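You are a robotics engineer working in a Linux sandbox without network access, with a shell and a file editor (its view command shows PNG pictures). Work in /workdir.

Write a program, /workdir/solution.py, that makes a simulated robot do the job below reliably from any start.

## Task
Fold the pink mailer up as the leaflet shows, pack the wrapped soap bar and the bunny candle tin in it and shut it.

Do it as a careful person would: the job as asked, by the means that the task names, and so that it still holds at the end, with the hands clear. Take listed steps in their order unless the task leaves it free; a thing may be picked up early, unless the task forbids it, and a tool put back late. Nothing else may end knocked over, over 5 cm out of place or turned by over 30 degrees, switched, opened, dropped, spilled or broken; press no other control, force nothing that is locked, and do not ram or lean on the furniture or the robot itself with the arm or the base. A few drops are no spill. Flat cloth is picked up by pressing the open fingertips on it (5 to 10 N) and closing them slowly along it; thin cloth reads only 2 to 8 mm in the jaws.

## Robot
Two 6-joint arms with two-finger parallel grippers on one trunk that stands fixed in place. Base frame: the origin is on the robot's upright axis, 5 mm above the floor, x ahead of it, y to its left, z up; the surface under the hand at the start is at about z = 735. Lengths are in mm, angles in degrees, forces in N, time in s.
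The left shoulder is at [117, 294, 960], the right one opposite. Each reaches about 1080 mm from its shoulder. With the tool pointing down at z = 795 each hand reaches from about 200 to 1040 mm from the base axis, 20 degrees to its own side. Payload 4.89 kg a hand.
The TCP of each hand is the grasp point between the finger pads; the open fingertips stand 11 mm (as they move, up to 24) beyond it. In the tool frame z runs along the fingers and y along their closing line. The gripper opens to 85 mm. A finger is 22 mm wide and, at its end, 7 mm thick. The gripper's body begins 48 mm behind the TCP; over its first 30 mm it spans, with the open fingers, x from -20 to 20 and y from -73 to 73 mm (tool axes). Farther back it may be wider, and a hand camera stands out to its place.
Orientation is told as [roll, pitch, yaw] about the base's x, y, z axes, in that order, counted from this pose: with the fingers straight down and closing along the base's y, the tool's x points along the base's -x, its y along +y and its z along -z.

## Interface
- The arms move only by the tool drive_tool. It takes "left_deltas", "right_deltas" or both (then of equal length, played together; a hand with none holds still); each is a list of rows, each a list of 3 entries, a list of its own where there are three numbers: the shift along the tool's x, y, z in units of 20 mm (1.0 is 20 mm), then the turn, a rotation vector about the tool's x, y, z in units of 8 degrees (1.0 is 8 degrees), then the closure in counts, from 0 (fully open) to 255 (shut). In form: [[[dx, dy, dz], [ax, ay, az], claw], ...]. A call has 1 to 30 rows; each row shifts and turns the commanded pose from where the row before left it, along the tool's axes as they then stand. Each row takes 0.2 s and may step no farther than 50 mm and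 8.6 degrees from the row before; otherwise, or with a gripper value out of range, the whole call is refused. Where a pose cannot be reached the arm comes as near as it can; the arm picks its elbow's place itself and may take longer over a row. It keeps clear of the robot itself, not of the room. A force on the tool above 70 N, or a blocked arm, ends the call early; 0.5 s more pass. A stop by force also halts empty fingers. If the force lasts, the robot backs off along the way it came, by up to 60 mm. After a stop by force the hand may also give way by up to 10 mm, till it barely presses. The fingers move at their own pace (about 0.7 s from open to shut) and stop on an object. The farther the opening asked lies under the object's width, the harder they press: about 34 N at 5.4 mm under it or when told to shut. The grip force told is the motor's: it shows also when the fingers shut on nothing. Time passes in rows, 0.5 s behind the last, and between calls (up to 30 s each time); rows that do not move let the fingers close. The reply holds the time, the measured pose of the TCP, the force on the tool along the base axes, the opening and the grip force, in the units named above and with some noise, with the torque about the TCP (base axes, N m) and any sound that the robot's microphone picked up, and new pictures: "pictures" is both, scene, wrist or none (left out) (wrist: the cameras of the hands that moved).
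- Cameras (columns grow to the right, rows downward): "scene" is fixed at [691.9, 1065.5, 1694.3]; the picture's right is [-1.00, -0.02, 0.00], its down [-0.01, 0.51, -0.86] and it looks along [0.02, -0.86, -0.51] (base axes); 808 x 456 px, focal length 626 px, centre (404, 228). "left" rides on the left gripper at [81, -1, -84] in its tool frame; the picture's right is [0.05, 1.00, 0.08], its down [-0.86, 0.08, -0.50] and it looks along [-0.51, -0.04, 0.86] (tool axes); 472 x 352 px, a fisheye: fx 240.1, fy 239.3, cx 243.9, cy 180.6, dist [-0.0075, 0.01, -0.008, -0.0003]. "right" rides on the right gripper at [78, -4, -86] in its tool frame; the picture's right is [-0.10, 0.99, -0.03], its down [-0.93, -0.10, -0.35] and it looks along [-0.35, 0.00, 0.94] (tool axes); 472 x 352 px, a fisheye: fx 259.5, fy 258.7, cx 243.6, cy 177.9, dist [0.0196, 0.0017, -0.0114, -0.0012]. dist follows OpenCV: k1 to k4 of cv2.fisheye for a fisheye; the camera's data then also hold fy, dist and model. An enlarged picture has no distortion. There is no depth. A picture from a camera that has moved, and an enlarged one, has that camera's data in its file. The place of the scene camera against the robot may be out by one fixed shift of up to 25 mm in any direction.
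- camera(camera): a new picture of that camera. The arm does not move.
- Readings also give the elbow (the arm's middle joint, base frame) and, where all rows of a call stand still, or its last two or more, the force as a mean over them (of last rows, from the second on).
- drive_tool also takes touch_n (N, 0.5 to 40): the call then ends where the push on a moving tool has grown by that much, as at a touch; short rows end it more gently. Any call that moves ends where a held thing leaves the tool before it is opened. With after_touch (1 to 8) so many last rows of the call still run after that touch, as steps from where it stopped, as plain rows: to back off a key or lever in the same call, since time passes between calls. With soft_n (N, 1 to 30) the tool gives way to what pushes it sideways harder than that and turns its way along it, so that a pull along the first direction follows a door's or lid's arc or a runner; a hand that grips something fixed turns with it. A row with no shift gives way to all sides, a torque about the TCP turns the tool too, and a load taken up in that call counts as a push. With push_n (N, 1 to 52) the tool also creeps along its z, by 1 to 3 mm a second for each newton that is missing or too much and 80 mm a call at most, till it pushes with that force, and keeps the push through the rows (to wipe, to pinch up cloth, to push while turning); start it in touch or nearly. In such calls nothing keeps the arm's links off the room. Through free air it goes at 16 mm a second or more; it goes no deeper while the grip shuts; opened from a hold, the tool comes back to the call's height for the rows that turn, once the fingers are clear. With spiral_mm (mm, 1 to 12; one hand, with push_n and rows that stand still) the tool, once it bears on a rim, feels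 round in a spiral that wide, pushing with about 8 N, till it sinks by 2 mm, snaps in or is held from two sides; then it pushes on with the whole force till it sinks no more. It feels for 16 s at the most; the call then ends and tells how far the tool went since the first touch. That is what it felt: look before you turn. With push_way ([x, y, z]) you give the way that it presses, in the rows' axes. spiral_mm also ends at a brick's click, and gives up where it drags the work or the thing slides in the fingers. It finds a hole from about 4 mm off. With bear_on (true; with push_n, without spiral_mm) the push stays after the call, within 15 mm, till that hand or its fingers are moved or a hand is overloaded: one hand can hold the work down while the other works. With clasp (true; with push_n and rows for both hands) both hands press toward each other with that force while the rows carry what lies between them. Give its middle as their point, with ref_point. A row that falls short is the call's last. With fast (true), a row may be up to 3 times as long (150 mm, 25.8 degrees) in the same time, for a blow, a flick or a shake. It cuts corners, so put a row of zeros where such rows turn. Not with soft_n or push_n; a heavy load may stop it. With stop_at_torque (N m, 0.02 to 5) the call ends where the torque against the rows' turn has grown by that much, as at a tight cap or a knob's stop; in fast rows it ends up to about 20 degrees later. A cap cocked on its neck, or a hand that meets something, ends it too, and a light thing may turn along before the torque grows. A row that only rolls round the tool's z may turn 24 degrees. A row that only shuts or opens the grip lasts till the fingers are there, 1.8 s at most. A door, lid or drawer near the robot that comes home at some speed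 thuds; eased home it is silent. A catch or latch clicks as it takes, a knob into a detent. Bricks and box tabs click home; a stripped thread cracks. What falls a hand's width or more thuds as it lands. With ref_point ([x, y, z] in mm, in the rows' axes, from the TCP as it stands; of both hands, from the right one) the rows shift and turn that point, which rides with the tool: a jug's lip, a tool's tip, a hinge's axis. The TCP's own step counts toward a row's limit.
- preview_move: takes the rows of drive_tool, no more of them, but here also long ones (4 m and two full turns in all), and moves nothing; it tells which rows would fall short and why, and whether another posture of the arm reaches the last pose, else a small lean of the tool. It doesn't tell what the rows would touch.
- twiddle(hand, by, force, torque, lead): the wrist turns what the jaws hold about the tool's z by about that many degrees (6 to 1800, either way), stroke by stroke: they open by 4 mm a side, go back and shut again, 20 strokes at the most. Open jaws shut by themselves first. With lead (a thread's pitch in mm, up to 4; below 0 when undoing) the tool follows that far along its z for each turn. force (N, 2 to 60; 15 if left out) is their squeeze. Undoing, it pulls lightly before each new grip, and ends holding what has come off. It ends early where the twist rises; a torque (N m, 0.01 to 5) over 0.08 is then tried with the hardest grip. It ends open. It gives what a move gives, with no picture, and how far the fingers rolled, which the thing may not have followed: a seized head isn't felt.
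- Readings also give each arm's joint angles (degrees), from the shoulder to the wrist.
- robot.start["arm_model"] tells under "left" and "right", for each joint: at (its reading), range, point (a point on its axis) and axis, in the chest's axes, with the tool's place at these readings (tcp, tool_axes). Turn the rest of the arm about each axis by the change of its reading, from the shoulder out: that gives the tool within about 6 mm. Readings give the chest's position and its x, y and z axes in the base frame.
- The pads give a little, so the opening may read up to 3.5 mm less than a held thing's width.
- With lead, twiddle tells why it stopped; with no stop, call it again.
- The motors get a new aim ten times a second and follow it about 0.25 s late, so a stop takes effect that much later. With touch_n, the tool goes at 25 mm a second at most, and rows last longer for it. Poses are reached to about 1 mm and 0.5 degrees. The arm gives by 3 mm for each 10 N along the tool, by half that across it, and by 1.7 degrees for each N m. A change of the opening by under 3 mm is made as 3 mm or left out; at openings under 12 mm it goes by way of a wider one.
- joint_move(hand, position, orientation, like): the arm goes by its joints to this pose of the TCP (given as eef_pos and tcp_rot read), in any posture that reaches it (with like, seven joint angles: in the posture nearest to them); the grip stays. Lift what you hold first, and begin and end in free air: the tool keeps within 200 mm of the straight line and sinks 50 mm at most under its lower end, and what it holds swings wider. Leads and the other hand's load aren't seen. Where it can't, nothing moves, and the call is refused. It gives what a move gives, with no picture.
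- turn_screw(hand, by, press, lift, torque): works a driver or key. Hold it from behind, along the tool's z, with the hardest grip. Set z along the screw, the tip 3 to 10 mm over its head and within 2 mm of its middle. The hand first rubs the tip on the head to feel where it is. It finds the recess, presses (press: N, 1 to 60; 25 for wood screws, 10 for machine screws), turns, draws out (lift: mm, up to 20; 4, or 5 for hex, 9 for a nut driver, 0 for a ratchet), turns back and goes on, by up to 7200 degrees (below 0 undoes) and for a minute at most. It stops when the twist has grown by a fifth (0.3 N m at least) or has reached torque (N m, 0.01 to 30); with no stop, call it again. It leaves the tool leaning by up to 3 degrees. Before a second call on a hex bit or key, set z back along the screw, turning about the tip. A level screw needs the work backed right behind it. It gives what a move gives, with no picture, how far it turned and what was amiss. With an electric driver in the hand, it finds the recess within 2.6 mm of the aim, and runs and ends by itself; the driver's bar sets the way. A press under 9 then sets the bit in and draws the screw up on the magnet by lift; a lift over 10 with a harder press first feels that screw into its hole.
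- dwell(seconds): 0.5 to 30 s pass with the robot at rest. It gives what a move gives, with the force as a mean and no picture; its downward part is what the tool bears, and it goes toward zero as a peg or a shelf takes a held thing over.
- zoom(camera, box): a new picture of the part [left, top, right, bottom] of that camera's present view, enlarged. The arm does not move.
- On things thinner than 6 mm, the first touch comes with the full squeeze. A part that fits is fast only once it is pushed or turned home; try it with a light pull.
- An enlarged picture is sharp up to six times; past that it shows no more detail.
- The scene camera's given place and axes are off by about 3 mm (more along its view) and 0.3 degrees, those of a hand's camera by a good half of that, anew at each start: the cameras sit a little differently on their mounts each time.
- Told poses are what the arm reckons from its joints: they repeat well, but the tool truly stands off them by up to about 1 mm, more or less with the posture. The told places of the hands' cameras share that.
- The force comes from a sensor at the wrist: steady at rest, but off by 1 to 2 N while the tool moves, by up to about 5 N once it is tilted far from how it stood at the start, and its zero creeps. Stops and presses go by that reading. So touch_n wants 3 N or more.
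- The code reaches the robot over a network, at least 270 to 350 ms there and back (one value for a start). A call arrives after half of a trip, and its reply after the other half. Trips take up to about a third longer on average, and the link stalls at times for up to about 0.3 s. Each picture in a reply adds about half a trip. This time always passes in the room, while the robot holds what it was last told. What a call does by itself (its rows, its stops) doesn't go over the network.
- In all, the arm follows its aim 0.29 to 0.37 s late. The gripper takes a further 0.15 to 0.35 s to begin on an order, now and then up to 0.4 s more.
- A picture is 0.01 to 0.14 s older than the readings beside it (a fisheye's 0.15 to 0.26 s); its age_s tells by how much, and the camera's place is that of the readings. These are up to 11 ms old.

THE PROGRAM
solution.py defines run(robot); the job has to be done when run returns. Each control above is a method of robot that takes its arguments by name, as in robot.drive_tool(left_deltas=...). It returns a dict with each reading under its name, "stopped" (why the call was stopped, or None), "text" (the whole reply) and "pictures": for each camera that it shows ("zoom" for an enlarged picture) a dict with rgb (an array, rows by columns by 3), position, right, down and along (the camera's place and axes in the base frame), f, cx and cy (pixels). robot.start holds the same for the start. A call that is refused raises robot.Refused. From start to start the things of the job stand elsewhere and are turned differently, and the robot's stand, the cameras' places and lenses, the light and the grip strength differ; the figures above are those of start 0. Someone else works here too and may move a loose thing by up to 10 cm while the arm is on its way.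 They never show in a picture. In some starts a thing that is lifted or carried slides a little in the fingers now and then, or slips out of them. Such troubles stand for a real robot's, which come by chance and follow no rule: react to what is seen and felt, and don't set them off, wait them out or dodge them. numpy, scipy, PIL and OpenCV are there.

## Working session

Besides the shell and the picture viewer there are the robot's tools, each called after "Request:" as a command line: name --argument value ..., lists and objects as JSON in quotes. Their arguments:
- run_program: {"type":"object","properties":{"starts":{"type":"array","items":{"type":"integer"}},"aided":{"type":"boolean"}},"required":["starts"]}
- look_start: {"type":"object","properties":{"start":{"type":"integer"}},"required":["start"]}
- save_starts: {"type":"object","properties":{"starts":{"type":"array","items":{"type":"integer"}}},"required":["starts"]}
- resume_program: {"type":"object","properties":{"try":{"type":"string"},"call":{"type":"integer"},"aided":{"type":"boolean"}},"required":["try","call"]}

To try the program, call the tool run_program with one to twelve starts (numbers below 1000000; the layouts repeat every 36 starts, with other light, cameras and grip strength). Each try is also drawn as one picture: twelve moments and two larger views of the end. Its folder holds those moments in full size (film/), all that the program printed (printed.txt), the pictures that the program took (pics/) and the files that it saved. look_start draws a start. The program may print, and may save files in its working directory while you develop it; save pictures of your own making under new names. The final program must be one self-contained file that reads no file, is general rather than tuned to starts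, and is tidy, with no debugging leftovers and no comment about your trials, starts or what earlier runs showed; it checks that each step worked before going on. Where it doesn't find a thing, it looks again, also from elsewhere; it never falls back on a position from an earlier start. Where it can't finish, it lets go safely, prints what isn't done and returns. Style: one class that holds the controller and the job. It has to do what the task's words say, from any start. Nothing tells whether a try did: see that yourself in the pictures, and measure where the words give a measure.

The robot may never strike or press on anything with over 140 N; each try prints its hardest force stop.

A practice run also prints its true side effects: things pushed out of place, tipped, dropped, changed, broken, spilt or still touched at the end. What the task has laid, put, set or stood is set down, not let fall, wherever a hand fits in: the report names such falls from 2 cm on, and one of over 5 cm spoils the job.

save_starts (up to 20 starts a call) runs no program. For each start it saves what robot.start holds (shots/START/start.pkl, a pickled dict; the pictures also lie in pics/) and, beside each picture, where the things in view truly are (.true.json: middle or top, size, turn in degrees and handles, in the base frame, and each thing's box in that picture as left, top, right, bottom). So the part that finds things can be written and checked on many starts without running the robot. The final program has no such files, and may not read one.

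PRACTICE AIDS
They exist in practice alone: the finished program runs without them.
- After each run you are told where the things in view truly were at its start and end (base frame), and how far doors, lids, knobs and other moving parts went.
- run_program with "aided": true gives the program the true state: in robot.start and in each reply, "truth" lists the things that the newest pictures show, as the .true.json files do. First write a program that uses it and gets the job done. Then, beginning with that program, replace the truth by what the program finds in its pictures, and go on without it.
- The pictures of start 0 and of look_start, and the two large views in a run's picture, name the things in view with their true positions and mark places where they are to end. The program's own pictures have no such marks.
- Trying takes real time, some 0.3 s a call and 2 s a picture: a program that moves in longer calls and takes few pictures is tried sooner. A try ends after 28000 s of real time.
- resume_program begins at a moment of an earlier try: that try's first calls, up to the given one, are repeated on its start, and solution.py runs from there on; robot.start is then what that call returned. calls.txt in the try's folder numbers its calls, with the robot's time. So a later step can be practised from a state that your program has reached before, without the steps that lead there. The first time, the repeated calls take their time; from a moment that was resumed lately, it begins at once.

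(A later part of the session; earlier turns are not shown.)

View /workdir/v/e1161.png

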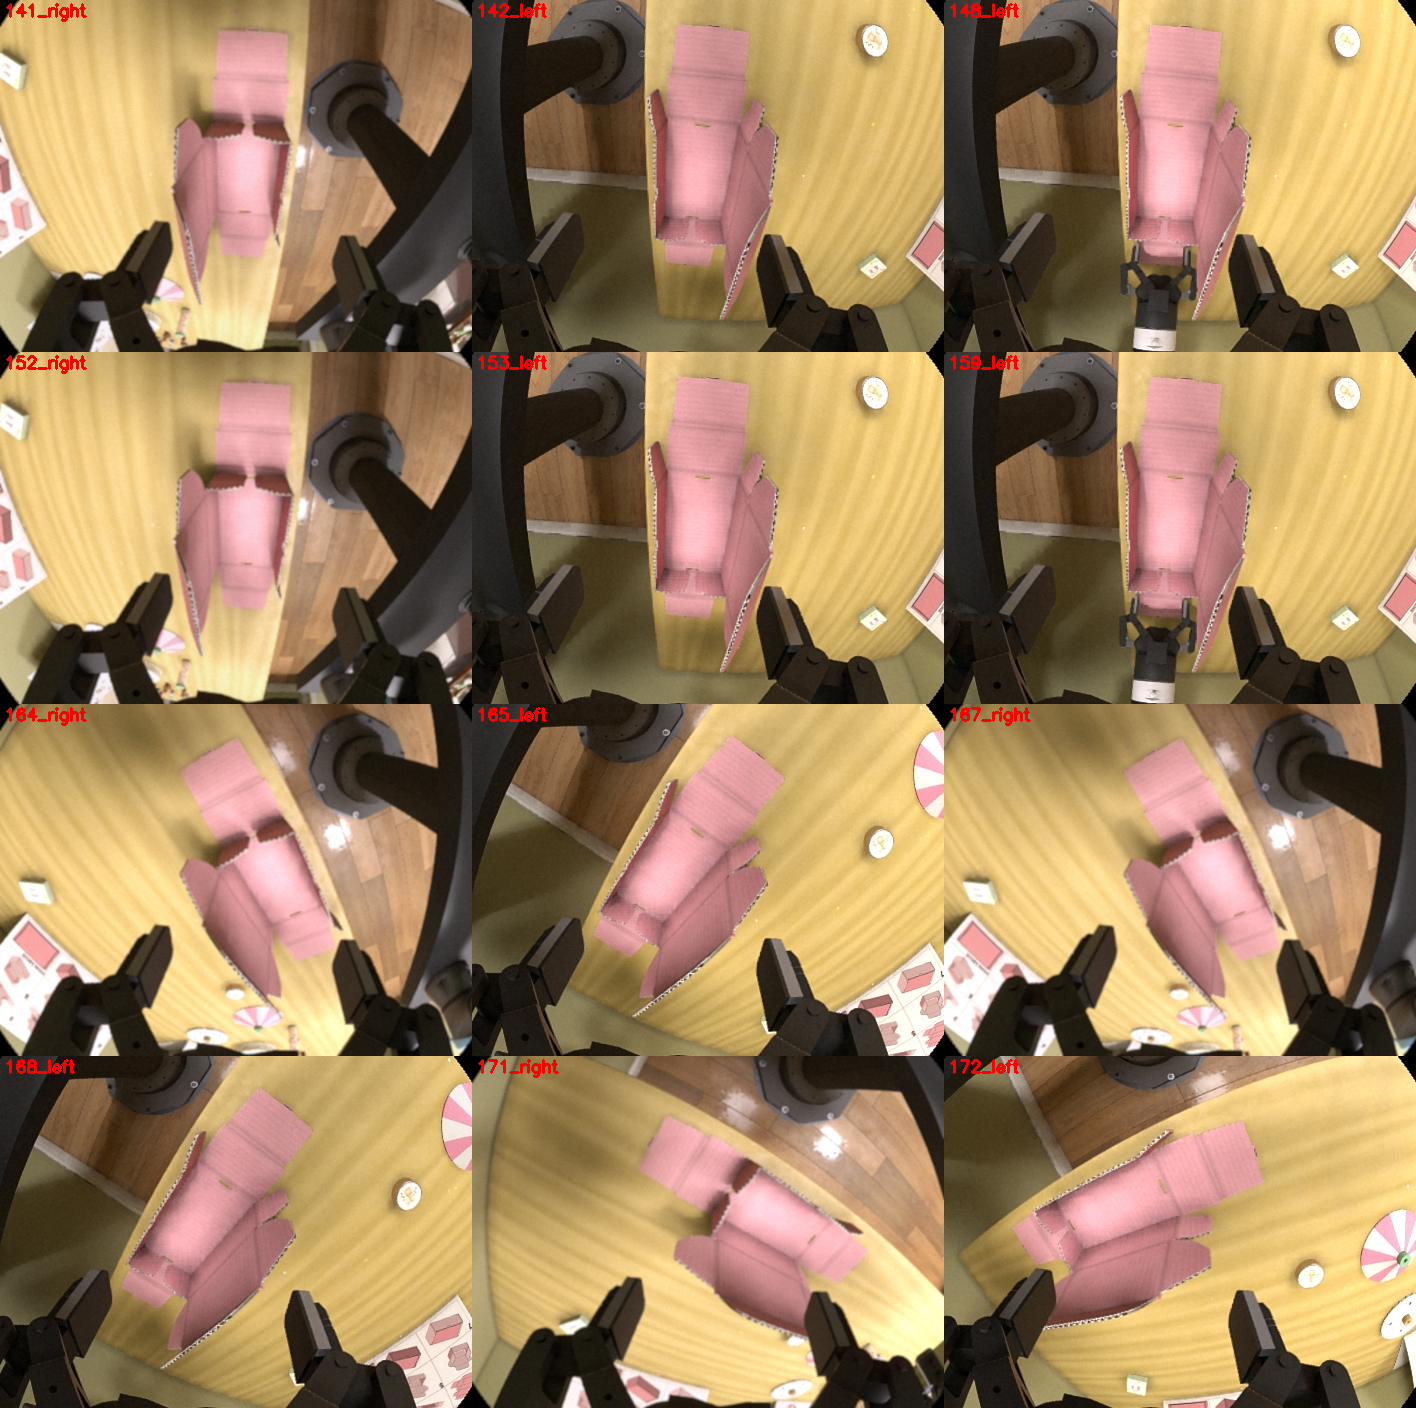

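```bash
cd /workdir && cat mk L; ls; wc -l src/*; cat src/e_see*
```

```text
#!/usr/bin/env python3
# mk [last [rundir first]]   (env RETRY=1: use the retry loop);  mk final
import sys,glob,zlib,os,py_compile
a=sys.argv[1:]; s=''.join(open(f).read() for f in sorted(glob.glob('/workdir/src/*.py')))
if a!=['final']:
    s+=open('/workdir/dev.py').read()+f'LAST={a[0] if a else 99};FIRST={a[2] if len(a)>1 else 0};RETRY={os.environ.get("RETRY",0)};TRUTH={os.environ.get("TRUTH",0)}\n'
    if len(a)>1:
        b=open(f'/workdir/runs/{a[1]}/state{a[2]}.pkl','rb').read(); s+=f'STATE={zlib.compress(b)}\n'
        import pickle; print('resume',a[1],'call',pickle.loads(b)[1])
open('/workdir/solution.py','w').write(s); py_compile.compile('/workdir/solution.py',doraise=True)
#!/bin/bash
# L start [from-step [grep]] : log of the newest run of that start, without uneventful lines
d=$(ls -d /workdir/runs/*_start$1 | tail -1); echo "## $d"; sed -n "/^== ${2:-}/,\$p" $d/log.txt | grep -vE '^#[0-9]+ [a-z_]+:[0-9]+ ([rl] e\[[-0-3 ]*\] F\[ ?(-?[0-5] *){3}\] o[0-9]+ )+ *$' | grep -E "${3:-.}" | sed 's/  */ /g; s/\[ /[/g' | cut -c1-230
L
L2
S
T
__pycache__
chk.py
col.pkl
cont.pkl
dev.py
dry.py
e1.py
e10.py
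e11.py
e12.py
e13.py
e14.py
e15.py
e16.py
e17.py
e18.py
e19.py
e2.py
e20.py
e21.py
e3.py
e4.py
e5.py
e6.py
e7.py
e8.py
e9.py
ed.py
exp1.py
final_v1.py
final_v2.py
final_v3.py
final_v4.py
final_v5.py
final_v6.py
geo.py
hack1.py
items.pkl
last
lay.py
lib.py
mk
model.py
mont.py
new_items.py
ov.py
peek.py
pics
pix.pkl
prim.py
r2.py
r3.py
rect.py
rep_b.pkl
rep_c.pkl
rep_v3.pkl
runs
shots
solution.py
src
src_b
src_bak57
src_c
src_v3
src_v4
src_v5
src_v6
start0
t.py
t1.py
t10.py
t11.py
t12.py
t13.py
t14.py
t15.py
t16.py
t17.py
t18.py
t19.py
t2.py
t20.py
t21.py
t22.py
t23.py
t24.py
t25.py
t26.py
t27.py
t28.py
t29.py
t3.py
t30.py
t31.py
t32.py
t33.py
t34.py
t35.py
t36.py
t4.py
t40.py
t41.py
t5.out
t5.py
t6.py
t7.py
t8.py
t9.py
top.py
v
vw.py
x1.py
x2.py
x3.py
  203 src/a_geometry.py
  246 src/b_model.py
  151 src/c_poses.py
  356 src/d_move.py
  204 src/e_see.py
  464 src/f_steps.py
 1624 total
    # ------------------------------------------------------------ seeing

    def photo(self, g):
        picture = self.robot.camera(camera=NAME[g])["pictures"][NAME[g]]
        return make_view(picture, g, self.measured(g), posture(-g, *stacked([self.measured(-g)]))[2][0], self.table)

    def seen(self, view, layer, points):
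        return sample(view[layer], project(view, points, self.mount[view["hand"]]))

    def mailer_mask(self, view, folds):
        return silhouette(self.frame, folds, lambda q: project(view, q, self.mount[view["hand"]]), view["pale"].shape)

    def without_mailer(self, view):
        blank = np.where(cv2.dilate(self.mailer_mask(view, self.folds), np.ones((9, 9))), np.float32("nan"), 0)
        return dict(view, pale=view["pale"] + blank, colour=view["colour"] + blank[..., None])

    def fit(self, views, reach=(12, 5, 2.5), level=False, calibrate=False):
        """Fits the mailer's frame and its springy folds to the outline in the views.

        With level the table's height is fitted too, with calibrate the cameras' mounts.
        Returns the share of the outline in sight that agrees with the model.
        """
        free = list(self.springy)
        start = np.r_[self.frame, self.mount[1], self.mount[-1], [self.folds.get(name, 0) for name in free]]
        spread = np.r_[30, 30, 20 * level, 10, np.tile([2, 2, 2, 0.2, 0.2, 0.2], 2) * calibrate, [12] * len(free)]
        loose = spread > 0

        def adopt(x):
            state = start.copy()
            state[loose] += x[1:] * spread[loose]
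            self.frame, self.mount = state[:4], {1: state[4:10], -1: state[10:16]}
            self.folds.update(zip(free, state[16:]))

        def misses(x):
            adopt(x)
            points = folded(self.frame, self.folds, EDGE_PANEL, EDGE_POINT)
            return np.concatenate([
                ((partners - project(view, points[index], self.mount[view["hand"]])) * normal).sum(1)
                - 0.5 * x[0] * norm(normal) for view, (index, partners, normal, _) in zip(views, matches)])

        def cost(x):
            miss = misses(x)
            return np.r_[0.8 * miss / np.sqrt(1 + np.abs(miss) * 4 / limit), x]

        best = np.zeros(1 + loose.sum())
        for limit in reach:
            matches = [match_edges(view, self.mount[view["hand"]], self.frame, self.folds, limit) for view in views]
            best = least_squares(cost, best, max_nfev=10).x
            adopt(best)
        return (np.abs(misses(best)) < 0.8 * reach[-1]).sum() / max(40, sum(match[3] for match in matches))

    def search(self, views, layer, middle, half, yaws):
        """Sets the frame to where the mailer's shape covers this layer of the views best."""
        step = 5
        grid = plane_grid((*middle[:2], self.frame[2]), np.add(half, 320), step)
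        card = mean_of_known([np.clip(self.seen(view, layer, grid), 0, 1) for view in views], 0.5) - 0.5
        eye = views[-1]["position"] - vec(*middle[:2], self.frame[2])

        def shadow(points):
            return (eye + (points - eye) * eye[2] / np.maximum(eye[2] - points[:, 2:], 30))[:, :2] / step + 64

        found = []
        for yaw in yaws:
            shape = silhouette(vec(0, 0, 0, yaw), self.folds, shadow, (129, 129))
            pattern = 2.0 * shape - cv2.dilate(shape, np.ones((13, 13)))
            _, score, _, at = cv2.minMaxLoc(cv2.matchTemplate(card, pattern.astype(np.float32), cv2.TM_CCORR))
            found.append((score, *grid[at[1] + 64, at[0] + 64], yaw))
        self.frame = vec(*max(found)[1:])

    def scan(self, views, name):
        """Sets a fold to the angle that suits the views best: by the silhouette, and a flap's upper cut edge."""
        last = self.folds.get(name, 0)
        cards = [np.nan_to_num(np.clip(view["card"], 0, 1) - 0.5) for view in views]
        own = EDGE_PANEL == list(PANELS).index(name)
        flap = name[0] in ("front ear", "back ear", "wing")

        def agreement(angle):
            folds = {**self.folds, name: angle}
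            score = sum((self.mailer_mask(view, folds) * card).sum() for view, card in zip(views, cards))
            if flap:
                edge = folded(self.frame, folds, EDGE_PANEL[own], EDGE_POINT[own] * (1, 1, 0.5))
                upper = edge[None, edge[:, 2] > edge[:, 2].mean()]
                score += 12 * sum(np.nansum(self.seen(view, "cut", upper)) for view in views)
            return score - abs(angle - last) / 4

        self.folds[name] = max([last, *range(-30 * flap, 135, 3)], key=agreement)

    def look(self, hands, *moved):
        return self.locate([self.photo(g) for g in hands], *moved)

    def inspect(self, *moved):
        """Looks at the mailer from both sides; on later attempts the cameras swing round toward its front."""
        p, R, opening = LOOKOUT
        self.gather((p, R @ turn(z=30 * (self.attempt // 2)), opening))
        return self.look(HANDS, *moved)

    def overview(self):
        """Pictures of the table from four places, which differ from attempt to attempt."""
        views = []
        for x, lean in ((450, 14), (560, -16)):
            self.travel({g: (vec(x, -220 * g, 1170) + self.attempt * vec(20, 10 * g, -20), aim(180, lean), 85)
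                         for g in HANDS})
            views += [self.photo(g) for g in HANDS]
        return views

    def refit(self, views, moved, reach):
        """Agreement, frame and folds that result from seeking the mailer up to reach mm from where it was."""
        before, folds = self.frame, dict(self.folds)
        if reach > 40:
            for half, swing in ((reach, 60), (40, 30)):
                self.search(views[-1:], "card", self.frame, half, self.frame[3] + np.arange(-swing, swing + 1, 5))
        self.fit(views, np.minimum((20, 8), reach))
        for name in dict.fromkeys([*self.springy - {"front"}, *moved]):
            self.scan(views, name)
        agreement = self.fit(views, np.minimum((12, 5, 2.5 if self.mount[1].any() else 5), reach))
        found = agreement, self.frame, self.folds
        self.frame, self.folds = before, folds
        return found

    def locate(self, views, *moved):
        """Finds the mailer again and measures the folds named in moved; returns how far it has shifted."""
        before = self.frame
        for reaches in ((5, 20), (200,)):
            agreement, frame, folds = max((self.refit(views, moved, reach) for reach in reaches),
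                                          key=lambda found: found[0])
            if agreement > 0.6:
                self.frame, self.folds = frame, folds
                return norm(frame[:2] - before[:2]) + 2 * abs(wrap(frame[3] - before[3]))
        raise RuntimeError("the mailer is not where it was")

    def find_table(self, views):
        """Finds the table's front right corner as a frame: x runs to the back and y to the left."""
        middle = self.blank_middle()
        grid = plane_grid(middle, 1100, 4)
        mix = np.float32([[0.33, 2, 0], [0.33, -2, 1.5], [0.33, 0, -1.5]])
        layers = [cv2.GaussianBlur(self.seen(view, "colour", grid) @ mix, (9, 9), 2) for view in views]
        slopes = [mean_of_known([np.gradient(layer, axis=axis) for layer in layers], 0) for axis in (1, 0)]

        def strongest_line(azimuth, distances, extent):
            normal, along = vec(cos(azimuth), sin(azimuth)), vec(-sin(azimuth), cos(azimuth))
            cells = (1100 - distances[:, None, None] * normal + np.arange(*extent, 8)[:, None] * along) / 4
            across = sum(k * np.nan_to_num(sample(slope, cells)) for k, slope in zip(normal, slopes))
            strength = norm(np.median(across, 1))
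            return strength.max(), distances[strength.argmax()] * normal

        corners = []
        for yaw in np.arange(-42, 42, 0.5):
            front = strongest_line(yaw, np.arange(80, 560, 2), (-300, 600))
            right = strongest_line(yaw + 90, np.arange(200, 800, 2), (-400, 150))
            corners.append((front[0] * right[0], *(middle[:2] - front[1] - right[1]), middle[2], yaw))
        self.table = vec(*max(corners)[1:])

    def find_items(self, names, views, middle, half=700, step=4, least=0.33):
        """Notes the places of the named items in this part of the table; tells whether it saw them all."""
        grid = plane_grid((*middle[:2], self.frame[2] + 19), half, step)
        colours = np.array([self.seen(self.without_mailer(view), "colour", grid) for view in views])
        fields = [edge_field(colour, step) for colour in colours]
        overexposed = ndimage.binary_erosion(colours[..., 1:2] > np.log(250), np.ones((1, 5, 5, 1)))
        field = mean_of_known(np.where(overexposed, np.nan, fields), mean_of_known(fields, 0))
        field *= self.on_table(grid).min(-1, keepdims=True) > -15
        fits = {name: match_item(name, field, grid) for name in names}
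        found = {name: vec(x, y, self.frame[2], yaw) for name, (fit, x, y, yaw) in fits.items() if fit > least}
        self.items.update(found)
        return len(found) == len(names)

    def contents(self, g):
        """Looks into the mailer from two places, against glare; returns X of each white square mm of its floor."""
        views = []
        for x in (40, -40):
            self.travel({g: placed(self.frame, shifted(OVERHEAD, x), g),
                         -g: placed(self.frame, shifted(HOME, z=110), -g)})
            views.append(self.photo(g))
        self.locate(views)
        grid = plane_grid((0, 0, 22), (76, 46), 1)
        white = np.all([sharp_steps(self.seen(view, "white", located(self.frame, grid))) > 0.21 for view in views], 0)
        white = ndimage.binary_fill_holes(ndimage.binary_closing(white, iterations=3))
        return grid[ndimage.binary_opening(white, np.ones((15, 15)))][:, 0]

    def map_things(self, views):
        """Maps how high other things may stand: pale ones are carved, and the far table counts as cluttered."""
        views = [self.without_mailer(view) for view in views]
        grid = plane_grid((*MAP_MIDDLE, self.frame[2]), MAP_HALF, MAP_STEP)
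        standing = (self.on_table(grid) > 70).all(-1)
        heights = 130.0 * standing * (norm(grid - self.blank_middle()) > 590)
        for place in self.items.values():
            standing &= norm(grid - place[:3]) > 60
        for height in range(0, 360, 15):
            pale = np.fmin.reduce([self.seen(view, "pale", grid + UP * height) for view in views]) > 0.5
            pale = ndimage.binary_fill_holes(ndimage.binary_closing(pale, iterations=2))
            standing &= ndimage.binary_opening(pale, np.ones((2, 2)))
            heights = np.maximum(heights, (height + 15) * standing)
        mounds = np.minimum(ndimage.distance_transform_edt(heights > 0) * MAP_STEP, 80)
        solid = np.arange(0, 700, MAP_STEP)[:, None, None] < np.maximum(heights, mounds)
        solid[0, 0, 0] = True
        outside, inside = ndimage.distance_transform_edt(~solid), ndimage.distance_transform_edt(solid)
        self.distances = np.where(solid, 0.5 - inside, outside - 0.5) * MAP_STEP

    def on_table(self, points):
        """How far points are from the table's front edge and from its right edge."""
        return (points[..., :2] - self.table[:2]) @ turn(z=self.table[3])[:2, :2]

    def blank_middle(self):
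        return located(self.frame, BLANK_MIDDLE)
```

```bash
cd /workdir && cat src/f_steps*
```

```text
    # ------------------------------------------------------------ folding

    def survey(self):
        """Finds the mailer, the table's edges, the items and whatever else stands there."""
        views = [self.photo(g) for g in HANDS] + self.overview()
        self.search(views, "pale", (700, -50), (330, 700), range(0, 360, 5))
        if self.fit(views, reach=(25, 12, 5), level=not self.folds) < 0.6:
            raise RuntimeError("the mailer was not found")
        self.find_table(views)
        self.find_items(ITEMS, views, self.frame)
        if len(self.items) < len(ITEMS):
            raise RuntimeError("the soap and the tin were not both found")
        self.map_things(views)

    def expect(self, name, least, most):
        if not least <= self.folds[name] <= most:
            raise RuntimeError(f"the fold {name} stands at {self.folds[name]:.0f} degrees")

    def steady(self, g, pose, force=45):
        """Holds the mailer down for hand g, which then checks that it has stayed in place."""
        before = self.frame
        self.hold(-g, placed(before, pose, -g), force)
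        shift = self.look([g])
        if shift > 12:
            raise RuntimeError("the mailer has shifted")
        if shift < 4:
            self.frame = (self.frame + before) / 2

    def lift_flap(self, g, name, hinge, out, length, R, first=36, second=60):
        """Pries a flap up by its cut edge if it lies flat, then gets under it and raises it farther."""
        hinge, out = vec(*hinge, 0), vec(*out, 0)
        edge = -np.sign(R[:, 0] @ out)

        def at(radius, angle, height):
            return tip_at(hinge + radius * (out * cos(angle) + UP * sin(angle)) + UP * height, R, edge)

        self.move(g, *(at(length + 8, 0, z) for z in (35, 16, 9, 6, 3.5, 1, -1.3, -3.5)))
        floor = self.fingertip(g, edge)[2]
        if name == "front":
            self.frame, floor = self.frame + vec(0, 0, floor, 0), 0
        rest = min(self.folds.get(name, 0), second - 10)
        if rest < 12:
            self.move(g, at(length - 5, 0, floor - 3), step=4)
            length = (self.fingertip(g, edge) - hinge) @ out
            self.move(g, *(at(length - np.interp(a, (0, 8, first), (5, 8.5, 9)), a, floor - max(0, 2 - a / 4))
                           for a in (1.5, 3, 5, 7, 9, 12, 15, *np.linspace(19, first, 5))))
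            sprung, rest = 0.6 * (first - 12), 13
            self.move(g, at(length - 7, first - 8, floor), at(length - 3, sprung + 6, floor),
                      at(length + 4, sprung + 2, floor), at(length + 11, sprung, floor))
        self.move(g, at(length + 8, 0, floor + 1), at(length + 3, 0, floor + 1))
        below = floor + 1 - min(length * sin(rest), 20)
        arc = [at(length - np.interp(a, (20, 45), (4, 1)), a, below) for a in np.linspace(rest + 1, second, 9)]
        if self.move(g, *arc, touch_n=24):
            raise RuntimeError("the finger did not get under the flap")

    def fold_front_wall(self):
        if self.attempt:
            self.survey()
        _, g, x, camera, holding = self.plan_front_wall()
        R, edge = aim(camera), np.sign(camera)
        lookout = opened(tip_at((g * x, -100, 190), R), 85)
        self.travel({g: placed(self.frame, lookout, g), -g: shifted(holding, z=120)})
        self.hold(-g, holding)
        self.frame[2] += (self.measured(-g)[0] - holding[0])[2]
        if self.look([g], "front") > 25:
            raise RuntimeError("the mailer has shifted")

        def behind(angle):
            return tip_at(wall_face(g * x, -1, angle, 55), R, edge)

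        self.lift_flap(g, "front", (g * x, -HALF_DEPTH), (0, -1), WALL, R)
        self.move(g, *map(behind, range(78, 159, 10)))
        self.robot.dwell(seconds=9)
        self.move(g, *map(behind, range(140, 69, -14)), tip_at((g * x, -75, 95), R, edge), lookout)
        self.folds.update({"front": 89, ("front ear", 1): -18, ("front ear", -1): -18})
        self.look([g], "front")
        self.rise(-g, 200)
        if self.folds["front"] < 65:
            self.locate(self.overview(), "front")
        self.expect("front", 65, 135)
        self.folds["front"] = 89

    def carry(self):
        """Takes the blank by its front wall to where both hands can work on it, first clearing the items away."""
        if self.attempt:
            self.survey()
        self.spot, self.lid_hand = self.plan_spot()
        _, g, way, swept = self.plan_carry()
        before = self.frame
        floor = np.r_[swept, located(self.spot, FLOOR_NEEDED)]
        for name in self.items_on(floor):
            self.put_aside(name, self.free_places(name, floor))
        over = opened(shifted(way[0], z=150), 85)
        self.travel({g: over, -g: self.parking(-g, [over, *way])})
        if self.look([g]) > 12:
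            raise RuntimeError("the mailer has shifted")
        self.frame = before
        self.drive(g, opened(shifted(way[0], z=60), 60), opened(way[0], 60), step=25)
        width = self.grip(g, 0)
        if not 1.5 < width < 6:
            raise RuntimeError("the front wall is not in the jaws")
        self.load[g] = width
        self.drive(g, *way[1:-1], shifted(way[-1], z=12), step=12)
        self.drive(g, way[-1], step=3, touch_n=10)
        self.release(g, 48)
        self.rise(g, 150)
        self.frame = vec(*self.spot[:2], self.frame[2], self.spot[3])
        self.springy = {"front"}
        if self.inspect(("front ear", 1), ("front ear", -1)) > 25:
            raise RuntimeError("the mailer has not arrived")

    def calibrate(self):
        """Looks at the blank from several sides, to learn how the cameras sit on the hands."""
        views = []
        for g in HANDS:
            self.move(-g, shifted(HOME, z=80))
            for pose in CALIBRATION:
                self.move(g, pose, rest=1)
                views.append(self.photo(g))
        self.gather(LOOKOUT)
        if self.fit(views, calibrate=True) < 0.6:
            raise RuntimeError("the views of the mailer do not agree")

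    def curl_tuck(self):
        """Bends the tuck flap up, so that a finger can get under the lid."""
        g = self.lid_hand
        self.steady(g, HOLD_BACK, 49)
        self.move(g, tip_at((100, 200, 110), aim(-45)), tip_at((0, 285, 60), aim(-90)))
        self.lift_flap(g, "tuck", (0, 214), (0, 1), 56.8, aim(-90), second=76)
        self.move(g, *(tip_at(point, aim(-90), 1) for point in ((0, 245, 36), (0, 275, 30), (0, 275, 70))), LOOKOUT)
        self.folds["tuck"] = 36
        self.look([g], "tuck")
        self.expect("tuck", 27, 70)
        self.move(-g, shifted(HOLD_BACK, z=6), shifted(HOLD_BACK, z=90), backed(HOLD_BASE, 120))

    def fold_back_wall(self):
        g = self.lid_hand
        self.steady(g, HOLD_BASE)
        self.move(g, *(tip_at((x, 252, z), LEDGE, 1) for x, z in ((94, 70), (92, 18.5), (70, 18.5), (62, 19))))
        self.move(g, *(under_lid(a, 62) for a in (8, 12, 16, 21, 27)),
                  *map(under_lid, range(34, 98, 7)), rest=10)
        self.move(g, *map(under_lid, range(84, 43, -10)))
        self.move(-g, shifted(HOLD_BASE, z=6), backed(HOLD_BASE, 90), shifted(HOLD_SIDE, z=90))
        self.hold(-g, placed(self.frame, HOLD_SIDE, -g))
        self.move(g, *map(under_lid, range(54, 105, 10)))
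        self.move(g, *map(back_push, (98, 105, 112)), step=15)
        self.move(g, *map(back_push, (120, 128)), step=15)
        self.move(g, *map(back_push, (136, 146, 154, 162)), step=15)
        self.robot.dwell(seconds=9)
        self.move(g, *map(back_push, (140, 128, 112, 98, 80)),
                  tip_at((60, 125, 190), aim(180, 20)), tip_at((200, 130, 170), aim(-90)), shifted(HOME, z=60), LOOKOUT)
        self.rise(-g, 120)
        self.folds.update({"back": 89, ("back ear", 1): -21, ("back ear", -1): -21})
        self.springy.add("back")
        self.inspect(("back ear", 1), ("back ear", -1))
        self.expect("back", 78, 100)

    def fold_ears(self, g):
        ears = [("back ear", g), ("front ear", g)]
        self.steady(g, HOLD_SIDE)
        for side in (1, -1):
            beside = beside_ear(side)
            if side > 0:
                self.move(g, tip_at((195, 30, 190), aim(15, 20)), tip_at((185, 70, 90), aim(30, 30, 10)))
            else:
                self.move(g, tip_at((165, -20, 85), beside[1]))
            self.move(g, shifted(beside, 8, -10 * side, 35), beside, shifted(beside, -16))
            self.move(g, *(ear_push(side, a) for a in (*range(-30, 151, 15), 160)), rest=8)
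            self.move(g, *(ear_push(side, a) for a in (140, 120, 100)), shifted(ear_push(side, 100), 30, 0, 20))
        self.move(g, tip_at((160, -10, 130), aim(-90, 15)))
        self.rise(-g, 120)
        self.folds.update(dict.fromkeys(ears, 88))
        self.inspect(*ears)
        for ear in ears:
            self.expect(ear, 55, 125)

    def square_walls(self, g):
        """Pushes the front and back walls just upright, so that the inner side wall fits between them."""
        def front(a):
            return touching(wall_face(70, -1, a, 52), vec(0, sin(a), cos(a)), R)

        def back(a):
            return touching(wall_face(60, 1, a, 148), vec(0, -1, 0), R)

        R = aim(-90, 20)
        between = (vec(190, -20, 200), R, 0)
        self.move(g, between, shifted(front(65), 20, 0, 50), front(65))
        self.move(g, front(90), step=6)
        self.move(g, front(70), shifted(front(70), 20, 0, 50), between, shifted(back(70), 110, 0, 30), back(70))
        self.move(g, back(89.5), back(75), step=10)
        self.move(g, shifted(back(70), 120, 0, 20))

    def raise_side(self, g):
        """Creases a side wall, stands it up and turns its inner half over the ears."""
        self.move(g, tip_at((240, -21, 140), aim(0)))
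        self.lift_flap(g, ("inner", g), (161, -21), (1, 0), WALL, aim(0), 42, 66)
        self.move(g, *(side_push(a, 68 - a / 5, 49) for a in range(20, 91, 10)), step=10, rest=8)
        self.move(g, side_push(65, 38, 49), side_push(38, 22, 49), side_push(38, 22, 21))
        self.move(g, *(side_push(a, 5 + a / 2, 21) for a in range(50, 91, 10)), step=10)
        self.move(g, *(straddle(140, 21, 19, 14, camera) for camera in range(-15, -91, -15)))
        self.move(g, *(straddle(*row) for row in ((155, 23, 20, 15), (170, 26, 20, 16), (185, 29, 18, 18),
                                                  (200, 31, 15, 20), (215, 34, 12, 23), (230, 38, 9, 26),
                                                  (245, 44, 5, 29), (256, 49, 2, 32))), step=4, rest=1)
        self.move(g, astride(73, 14), step=3, rest=2)

    def press_side(self, g):
        """Presses on a rolled side wall till its tab clicks; squeezing the wall steers the tab to its slot."""
        strokes = [(72, 9), (50, 9)] + 3 * [(72, 9), (72, 4), (72, 9), (46, 9), (46, 4), (46, 9)]
        for height, opening in strokes:
            self.move(g, astride(height, opening), step=3, rest=5)
            if self.clicks:
                break
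        else:
            raise RuntimeError("the side wall's tab did not click home")
        for height, opening in ((height, 9), (48, 9), (66, 9), (66, 15), (47, 15)):
            self.move(g, astride(height, opening), step=3, rest=2)

    def roll_side(self, g):
        """Rolls a side wall in, while the other hand presses on the floor or grips the finished wall."""
        second = ("rim", -g) in self.folds
        if not self.attempt:
            self.clicks = 0
        if not self.clicks:
            if second:
                self.move(-g, opened(IN_FRONT, 26), backed(astride(68, 26), 90), astride(68, 26), step=25)
                self.move(-g, astride(60, 5), rest=3)
                if not 6 < self.measured(-g)[2] < 13:
                    raise RuntimeError("the finished side wall is not in the jaws")
                self.look([g])
            else:
                self.move(-g, *WAY_INSIDE)
                self.steady(g, HOLD_INSIDE)
                self.square_walls(g)
            self.raise_side(g)
            self.press_side(g)
            for hand in (g, -g)[:1 + second]:
                self.move(hand, astride(68, 15), astride(68, 26), rest=3)
                self.move(hand, backed(astride(68, 26), 90), opened(IN_FRONT, 26))
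            if not second:
                self.move(-g, *WAY_INSIDE[::-1])
        self.folds.update({("outer", g): 90, ("rim", g): 92, ("inner", g): 88,
                           ("front ear", g): 90, ("back ear", g): 90, "front": 90, "back": 90})
        self.springy = {"lid"}
        self.inspect(("outer", g))
        self.expect(("outer", g), 80, 100)

    # ------------------------------------------------------------ packing and shutting

    def approach(self, name, grips, goals):
        """Takes a hand close to an item and finds its exact place; returns that hand."""
        tried = []
        for _ in range(4):
            before = self.items[name]
            _, g, grip, way = self.plan_transfer(name, grips, goals)
            lookout = self.plan_lookout(g, before, way[0], tried)
            self.travel({g: self.aloft(lookout), -g: self.parking(-g, [lookout, *way, placed(self.frame, grip)])})
            self.drive(g, lookout, rest=1)
            view = self.photo(g)
            seen = self.find_items([name], [view], before, half=200, step=1.5, least=0.62)
            if seen and norm(self.items[name][:2] - before[:2]) < 25:
                return g
            self.drive(g, self.aloft(lookout))
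            if not seen:
                if tried:
                    self.find_items([name], self.overview(), self.frame)
                tried.append(view["position"])
        raise RuntimeError(f"the {name} was not found")

    def slide_out(self, name):
        """Slides an item that the jaws cannot get round to open table, with the fingertips on its top."""
        g, pose, shift = self.plan_slide(name)
        for hand in HANDS:
            self.rise(hand, 270)
        self.travel({g: self.aloft(pose), -g: self.parking(-g, [pose, shifted(pose, *shift)])})
        self.drive(g, shifted(pose, z=40))
        self.hold(g, pose, 18)
        self.drive(g, shifted(self.pose[g], *shift), step=6)
        self.rise(g, 270)
        self.items[name] = self.items[name] + vec(*shift, 0)

    def take(self, name, grips, goals):
        """Picks an item up and brings it over one of these frames; returns the hand and its grip."""
        room, g, grip, way = self.plan_transfer(name, grips, goals, [self.approach(name, grips, goals)])
        if room < -5:
            self.slide_out(name)
            room, g, grip, way = self.plan_transfer(name, grips, goals, [self.approach(name, grips, goals)])
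        if room < -10:
            raise RuntimeError(f"there is no room to take the {name}")
        over = shifted(way[1], z=80)
        balls = posture(g, *stacked(sweep(g, self.pose[g], [over])))[2]
        if gap_to(balls, BALL_RADII, self.raised_edges()).min() < 20:
            self.drive(g, self.aloft(self.pose[g]), self.aloft(over))
        self.drive(g, over, way[2])
        if self.drive(g, way[1], step=5, touch_n=10):
            raise RuntimeError(f"the fingers did not get round the {name}")
        squeeze = ITEMS[name][1] - 15
        width = self.grip(g, squeeze)
        if not -9 < width - ITEMS[name][1] < (7 if grips is PACKING_GRIPS else 18):
            self.grip(g, 85)
            raise RuntimeError(f"the {name} is not in the jaws")
        self.load[g] = width
        self.convey(g, name, *way[2:])
        return g, opened(grip, squeeze)

    def convey(self, g, name, *way):
        """Carries an item through base-frame poses and keeps note of where it has got to."""
        try:
            self.drive(g, *(opened(pose, self.pose[g][2]) for pose in way), step=25, rest=1)
        finally:
            p, R, _ = self.measured(g)
            self.items[name] = vec(*(p + 20 * R[:, 2])[:2], self.frame[2], unaim(R)[0])

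    def put_aside(self, name, goals):
        g, _ = self.take(name, ALL_GRIPS, goals)
        self.lower(g, 40)
        self.release(g, 24)
        self.rise(g, 270)

    def put_in(self, name):
        """Sets an item down in the mailer, by way of the table beside it if it is awkward to take."""
        gates = [vec(*located(self.frame, (215 * side, -10, 0)), self.frame[3]) for side in HANDS]
        room = self.plan_transfer(name, PACKING_GRIPS, gates)[0]
        if room < 8 and self.plan_transfer(name, ALL_GRIPS, gates)[0] > room + 5:
            self.put_aside(name, gates)
        g, grip = self.take(name, PACKING_GRIPS, gates)
        side = np.sign(self.local(self.pose[g][0])[0])
        x = 37 * (self.free_side if self.packed else -g)
        way = [shifted(grip, 215 * side, -10, 36), shifted(grip, 150 * side, -35, 90),
               over_floor(grip, x, -40, 90), over_floor(grip, x, 2, 79)]
        way = [placed(self.frame, pose) for pose in way]
        self.convey(g, name, *way)
        if self.lower(g, 79) < (52 if self.packed else 40):
            self.convey(g, name, *way[::-1])
            raise RuntimeError(f"the {name} did not go down to the mailer's floor")
        self.release(g, 9)
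        way_out = backed(self.pose[g], 22), shifted(way[3], z=-12), way[2]
        self.drive(g, *(opened(pose, self.pose[g][2]) for pose in way_out), step=15)
        self.move(g, IN_FRONT)
        return g

    def is_inside(self, name, g):
        """Tells whether an item lies in the mailer; of the first one it notes the place."""
        x = self.contents(g)
        if self.packed:
            x = x[x * self.free_side > 0]
        else:
            self.occupied = x
        return len(x) > 0.35 * ITEMS[name][0] * ITEMS[name][1]

    def pack(self, name):
        if not (self.attempt and self.is_inside(name, self.lid_hand) or self.is_inside(name, self.put_in(name))):
            raise RuntimeError(f"the {name} is not in the mailer")
        self.packed.append(name)
        del self.items[name]

    def stow_soap(self):
        """Makes sure that the soap keeps to one half of the floor, sliding it over if need be."""
        x = self.contents(self.lid_hand) if self.attempt else self.occupied
        if not len(x):
            raise RuntimeError("the soap is not in sight")
        g = self.free_side = 1 if x.mean() < 0 else -1
        near = np.percentile(x * g, 98)
        if near < -5:
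            return
        R = aim(-90, 0, -26)
        self.gather(shifted(IN_FRONT, 20, 0, 70))
        self.hold(-g, placed(self.frame, HOLD_RIM, -g), 35)
        self.move(g, *(tip_at((near + 22, y, z), R) for y, z in ((-65, 170), (-35, 90), (2, 12))), step=15)
        self.move(g, tip_at((0, 2, 12), R), step=5)
        self.move(g, tip_at((15, 2, 14), R), tip_at((15, -40, 100), R), IN_FRONT)
        self.rise(-g, 200)
        if (self.contents(g) * g > -4).sum() > 160:
            raise RuntimeError("the soap has not moved over")

    def fold_wing(self, g):
        """Breaks a wing's crease with a twist, which hardly loads the mailer, then pushes the wing round."""
        self.inspect()
        self.steady(g, HOLD_RIM, 35)
        if self.folds.get(("wing", g), 0) < 10:
            self.move(g, backed(wing_pinch(0, 36), 70), wing_pinch(0, 36), step=20)
            self.grip(g, 0)
            self.move(g, *(wing_pinch(angle, 0) for angle in range(0, 46, 5)))
            self.grip(g, 36)
            self.move(g, backed(wing_pinch(45, 36), 70))
        first = wing_push(-20)
        self.move(g, (vec(220, -20, 190), first[1], 0), shifted(first, 70, 0, 30), first)
        if self.move(g, *map(wing_push, range(0, 121, 15)), touch_n=14):
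            raise RuntimeError("the fingers have caught on the wing")
        self.move(g, *map(wing_push, (135, 150, 158)), rest=15)
        self.move(g, wing_push(140), wing_push(125), shifted(wing_push(110), y=-30), (vec(200, -40, 190), aim(-60), 0))
        self.rise(-g, 130)
        self.folds["wing", g] = 93
        self.inspect(("wing", g))
        self.expect(("wing", g), 80, 125)

    def shut(self):
        """Folds the tuck flap down, steers it in behind the front wall and presses the lid home."""
        g = self.lid_hand
        self.steady(g, HOLD_RIM, 35)
        first = tuck_drag(-8, 25, 46)
        self.move(g, shifted(first, z=40), first)
        self.move(g, *(tuck_drag(*row) for row in ((6, 36, 46), (9, 50, 45), (12, 65, 44), (15, 80, 42), (18, 95, 39),
                                                   (22, 105, 37), (30, 112, 36))), step=4)
        for row in ((80, 50, 5), (86, 32, 10), (88, 18, 15), (88, 10, 15), (88, 5, 15)):
            self.move(g, tuck_steer(*row), step=3)
            if self.force(g)[2] > 25:
                raise RuntimeError("the tuck flap did not go in")
        handover = [lid_press(66 + 3 * k, 15 * (1 - k) ** 1.5, 50 + 35 * k) for k in np.linspace(0.1, 1, 10)]
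        self.move(g, *handover, rest=2)
        self.move(g, *map(lid_press, range(72, 91, 3)))
        self.move(g, shifted(lid_press(90), z=-13), step=3)
        self.robot.dwell(seconds=8)
        for hand in HANDS:
            self.rise(hand, 160)
        self.folds.update({"lid": 90, "tuck": 90})
        self.inspect("lid")
        self.expect("lid", 80, 100)

    # ------------------------------------------------------------ the job

    def steps(self):
        """What is to be done, how, and the folds to measure before trying it again (None: it looks by itself)."""
        yield "find the things", self.survey, None
        yield "fold the front wall up", self.fold_front_wall, None
        yield "move the mailer to a free spot", self.carry, None
        yield "measure the mailer's place", self.calibrate, []
        yield "curl the tuck flap", self.curl_tuck, ["tuck"]
        yield "fold the back wall up", self.fold_back_wall, ["back", "lid", "tuck"]
        for g in HANDS:
            yield f"fold the {NAME[g]} ears in", partial(self.fold_ears, g), [("back ear", g), ("front ear", g)]
        for g in HANDS:
            yield f"roll the {NAME[g]} side wall in", partial(self.roll_side, g), [("outer", g), ("inner", g)]
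        yield "pack the soap", partial(self.pack, "soap"), []
        yield "make room for the tin", self.stow_soap, []
        yield "pack the tin", partial(self.pack, "tin"), []
        for g in HANDS:
            yield f"fold the lid's {NAME[g]} wing", partial(self.fold_wing, g), [("wing", g)]
        yield "shut the lid", self.shut, ["lid", "tuck"]

    def try_step(self, text, step, folds):
        for self.attempt in range(6):
            try:
                if self.attempt and folds is not None:
                    self.inspect(*folds)
                step()
                return True
            except RuntimeError as trouble:
                print(f"Could not {text}: {trouble}.")
            try:
                self.withdraw()
            except RuntimeError as trouble:
                print(f"Could not get clear: {trouble}.")
        return False

    def work(self):
        steps = list(self.steps())
        while steps and self.try_step(*steps[0]):
            steps.pop(0)
        print("Not done: " + ", ".join(step[0] for step in steps) + "." if steps else "The mailer is packed and shut.")


def run(robot):
    MailerJob(robot).work()
```

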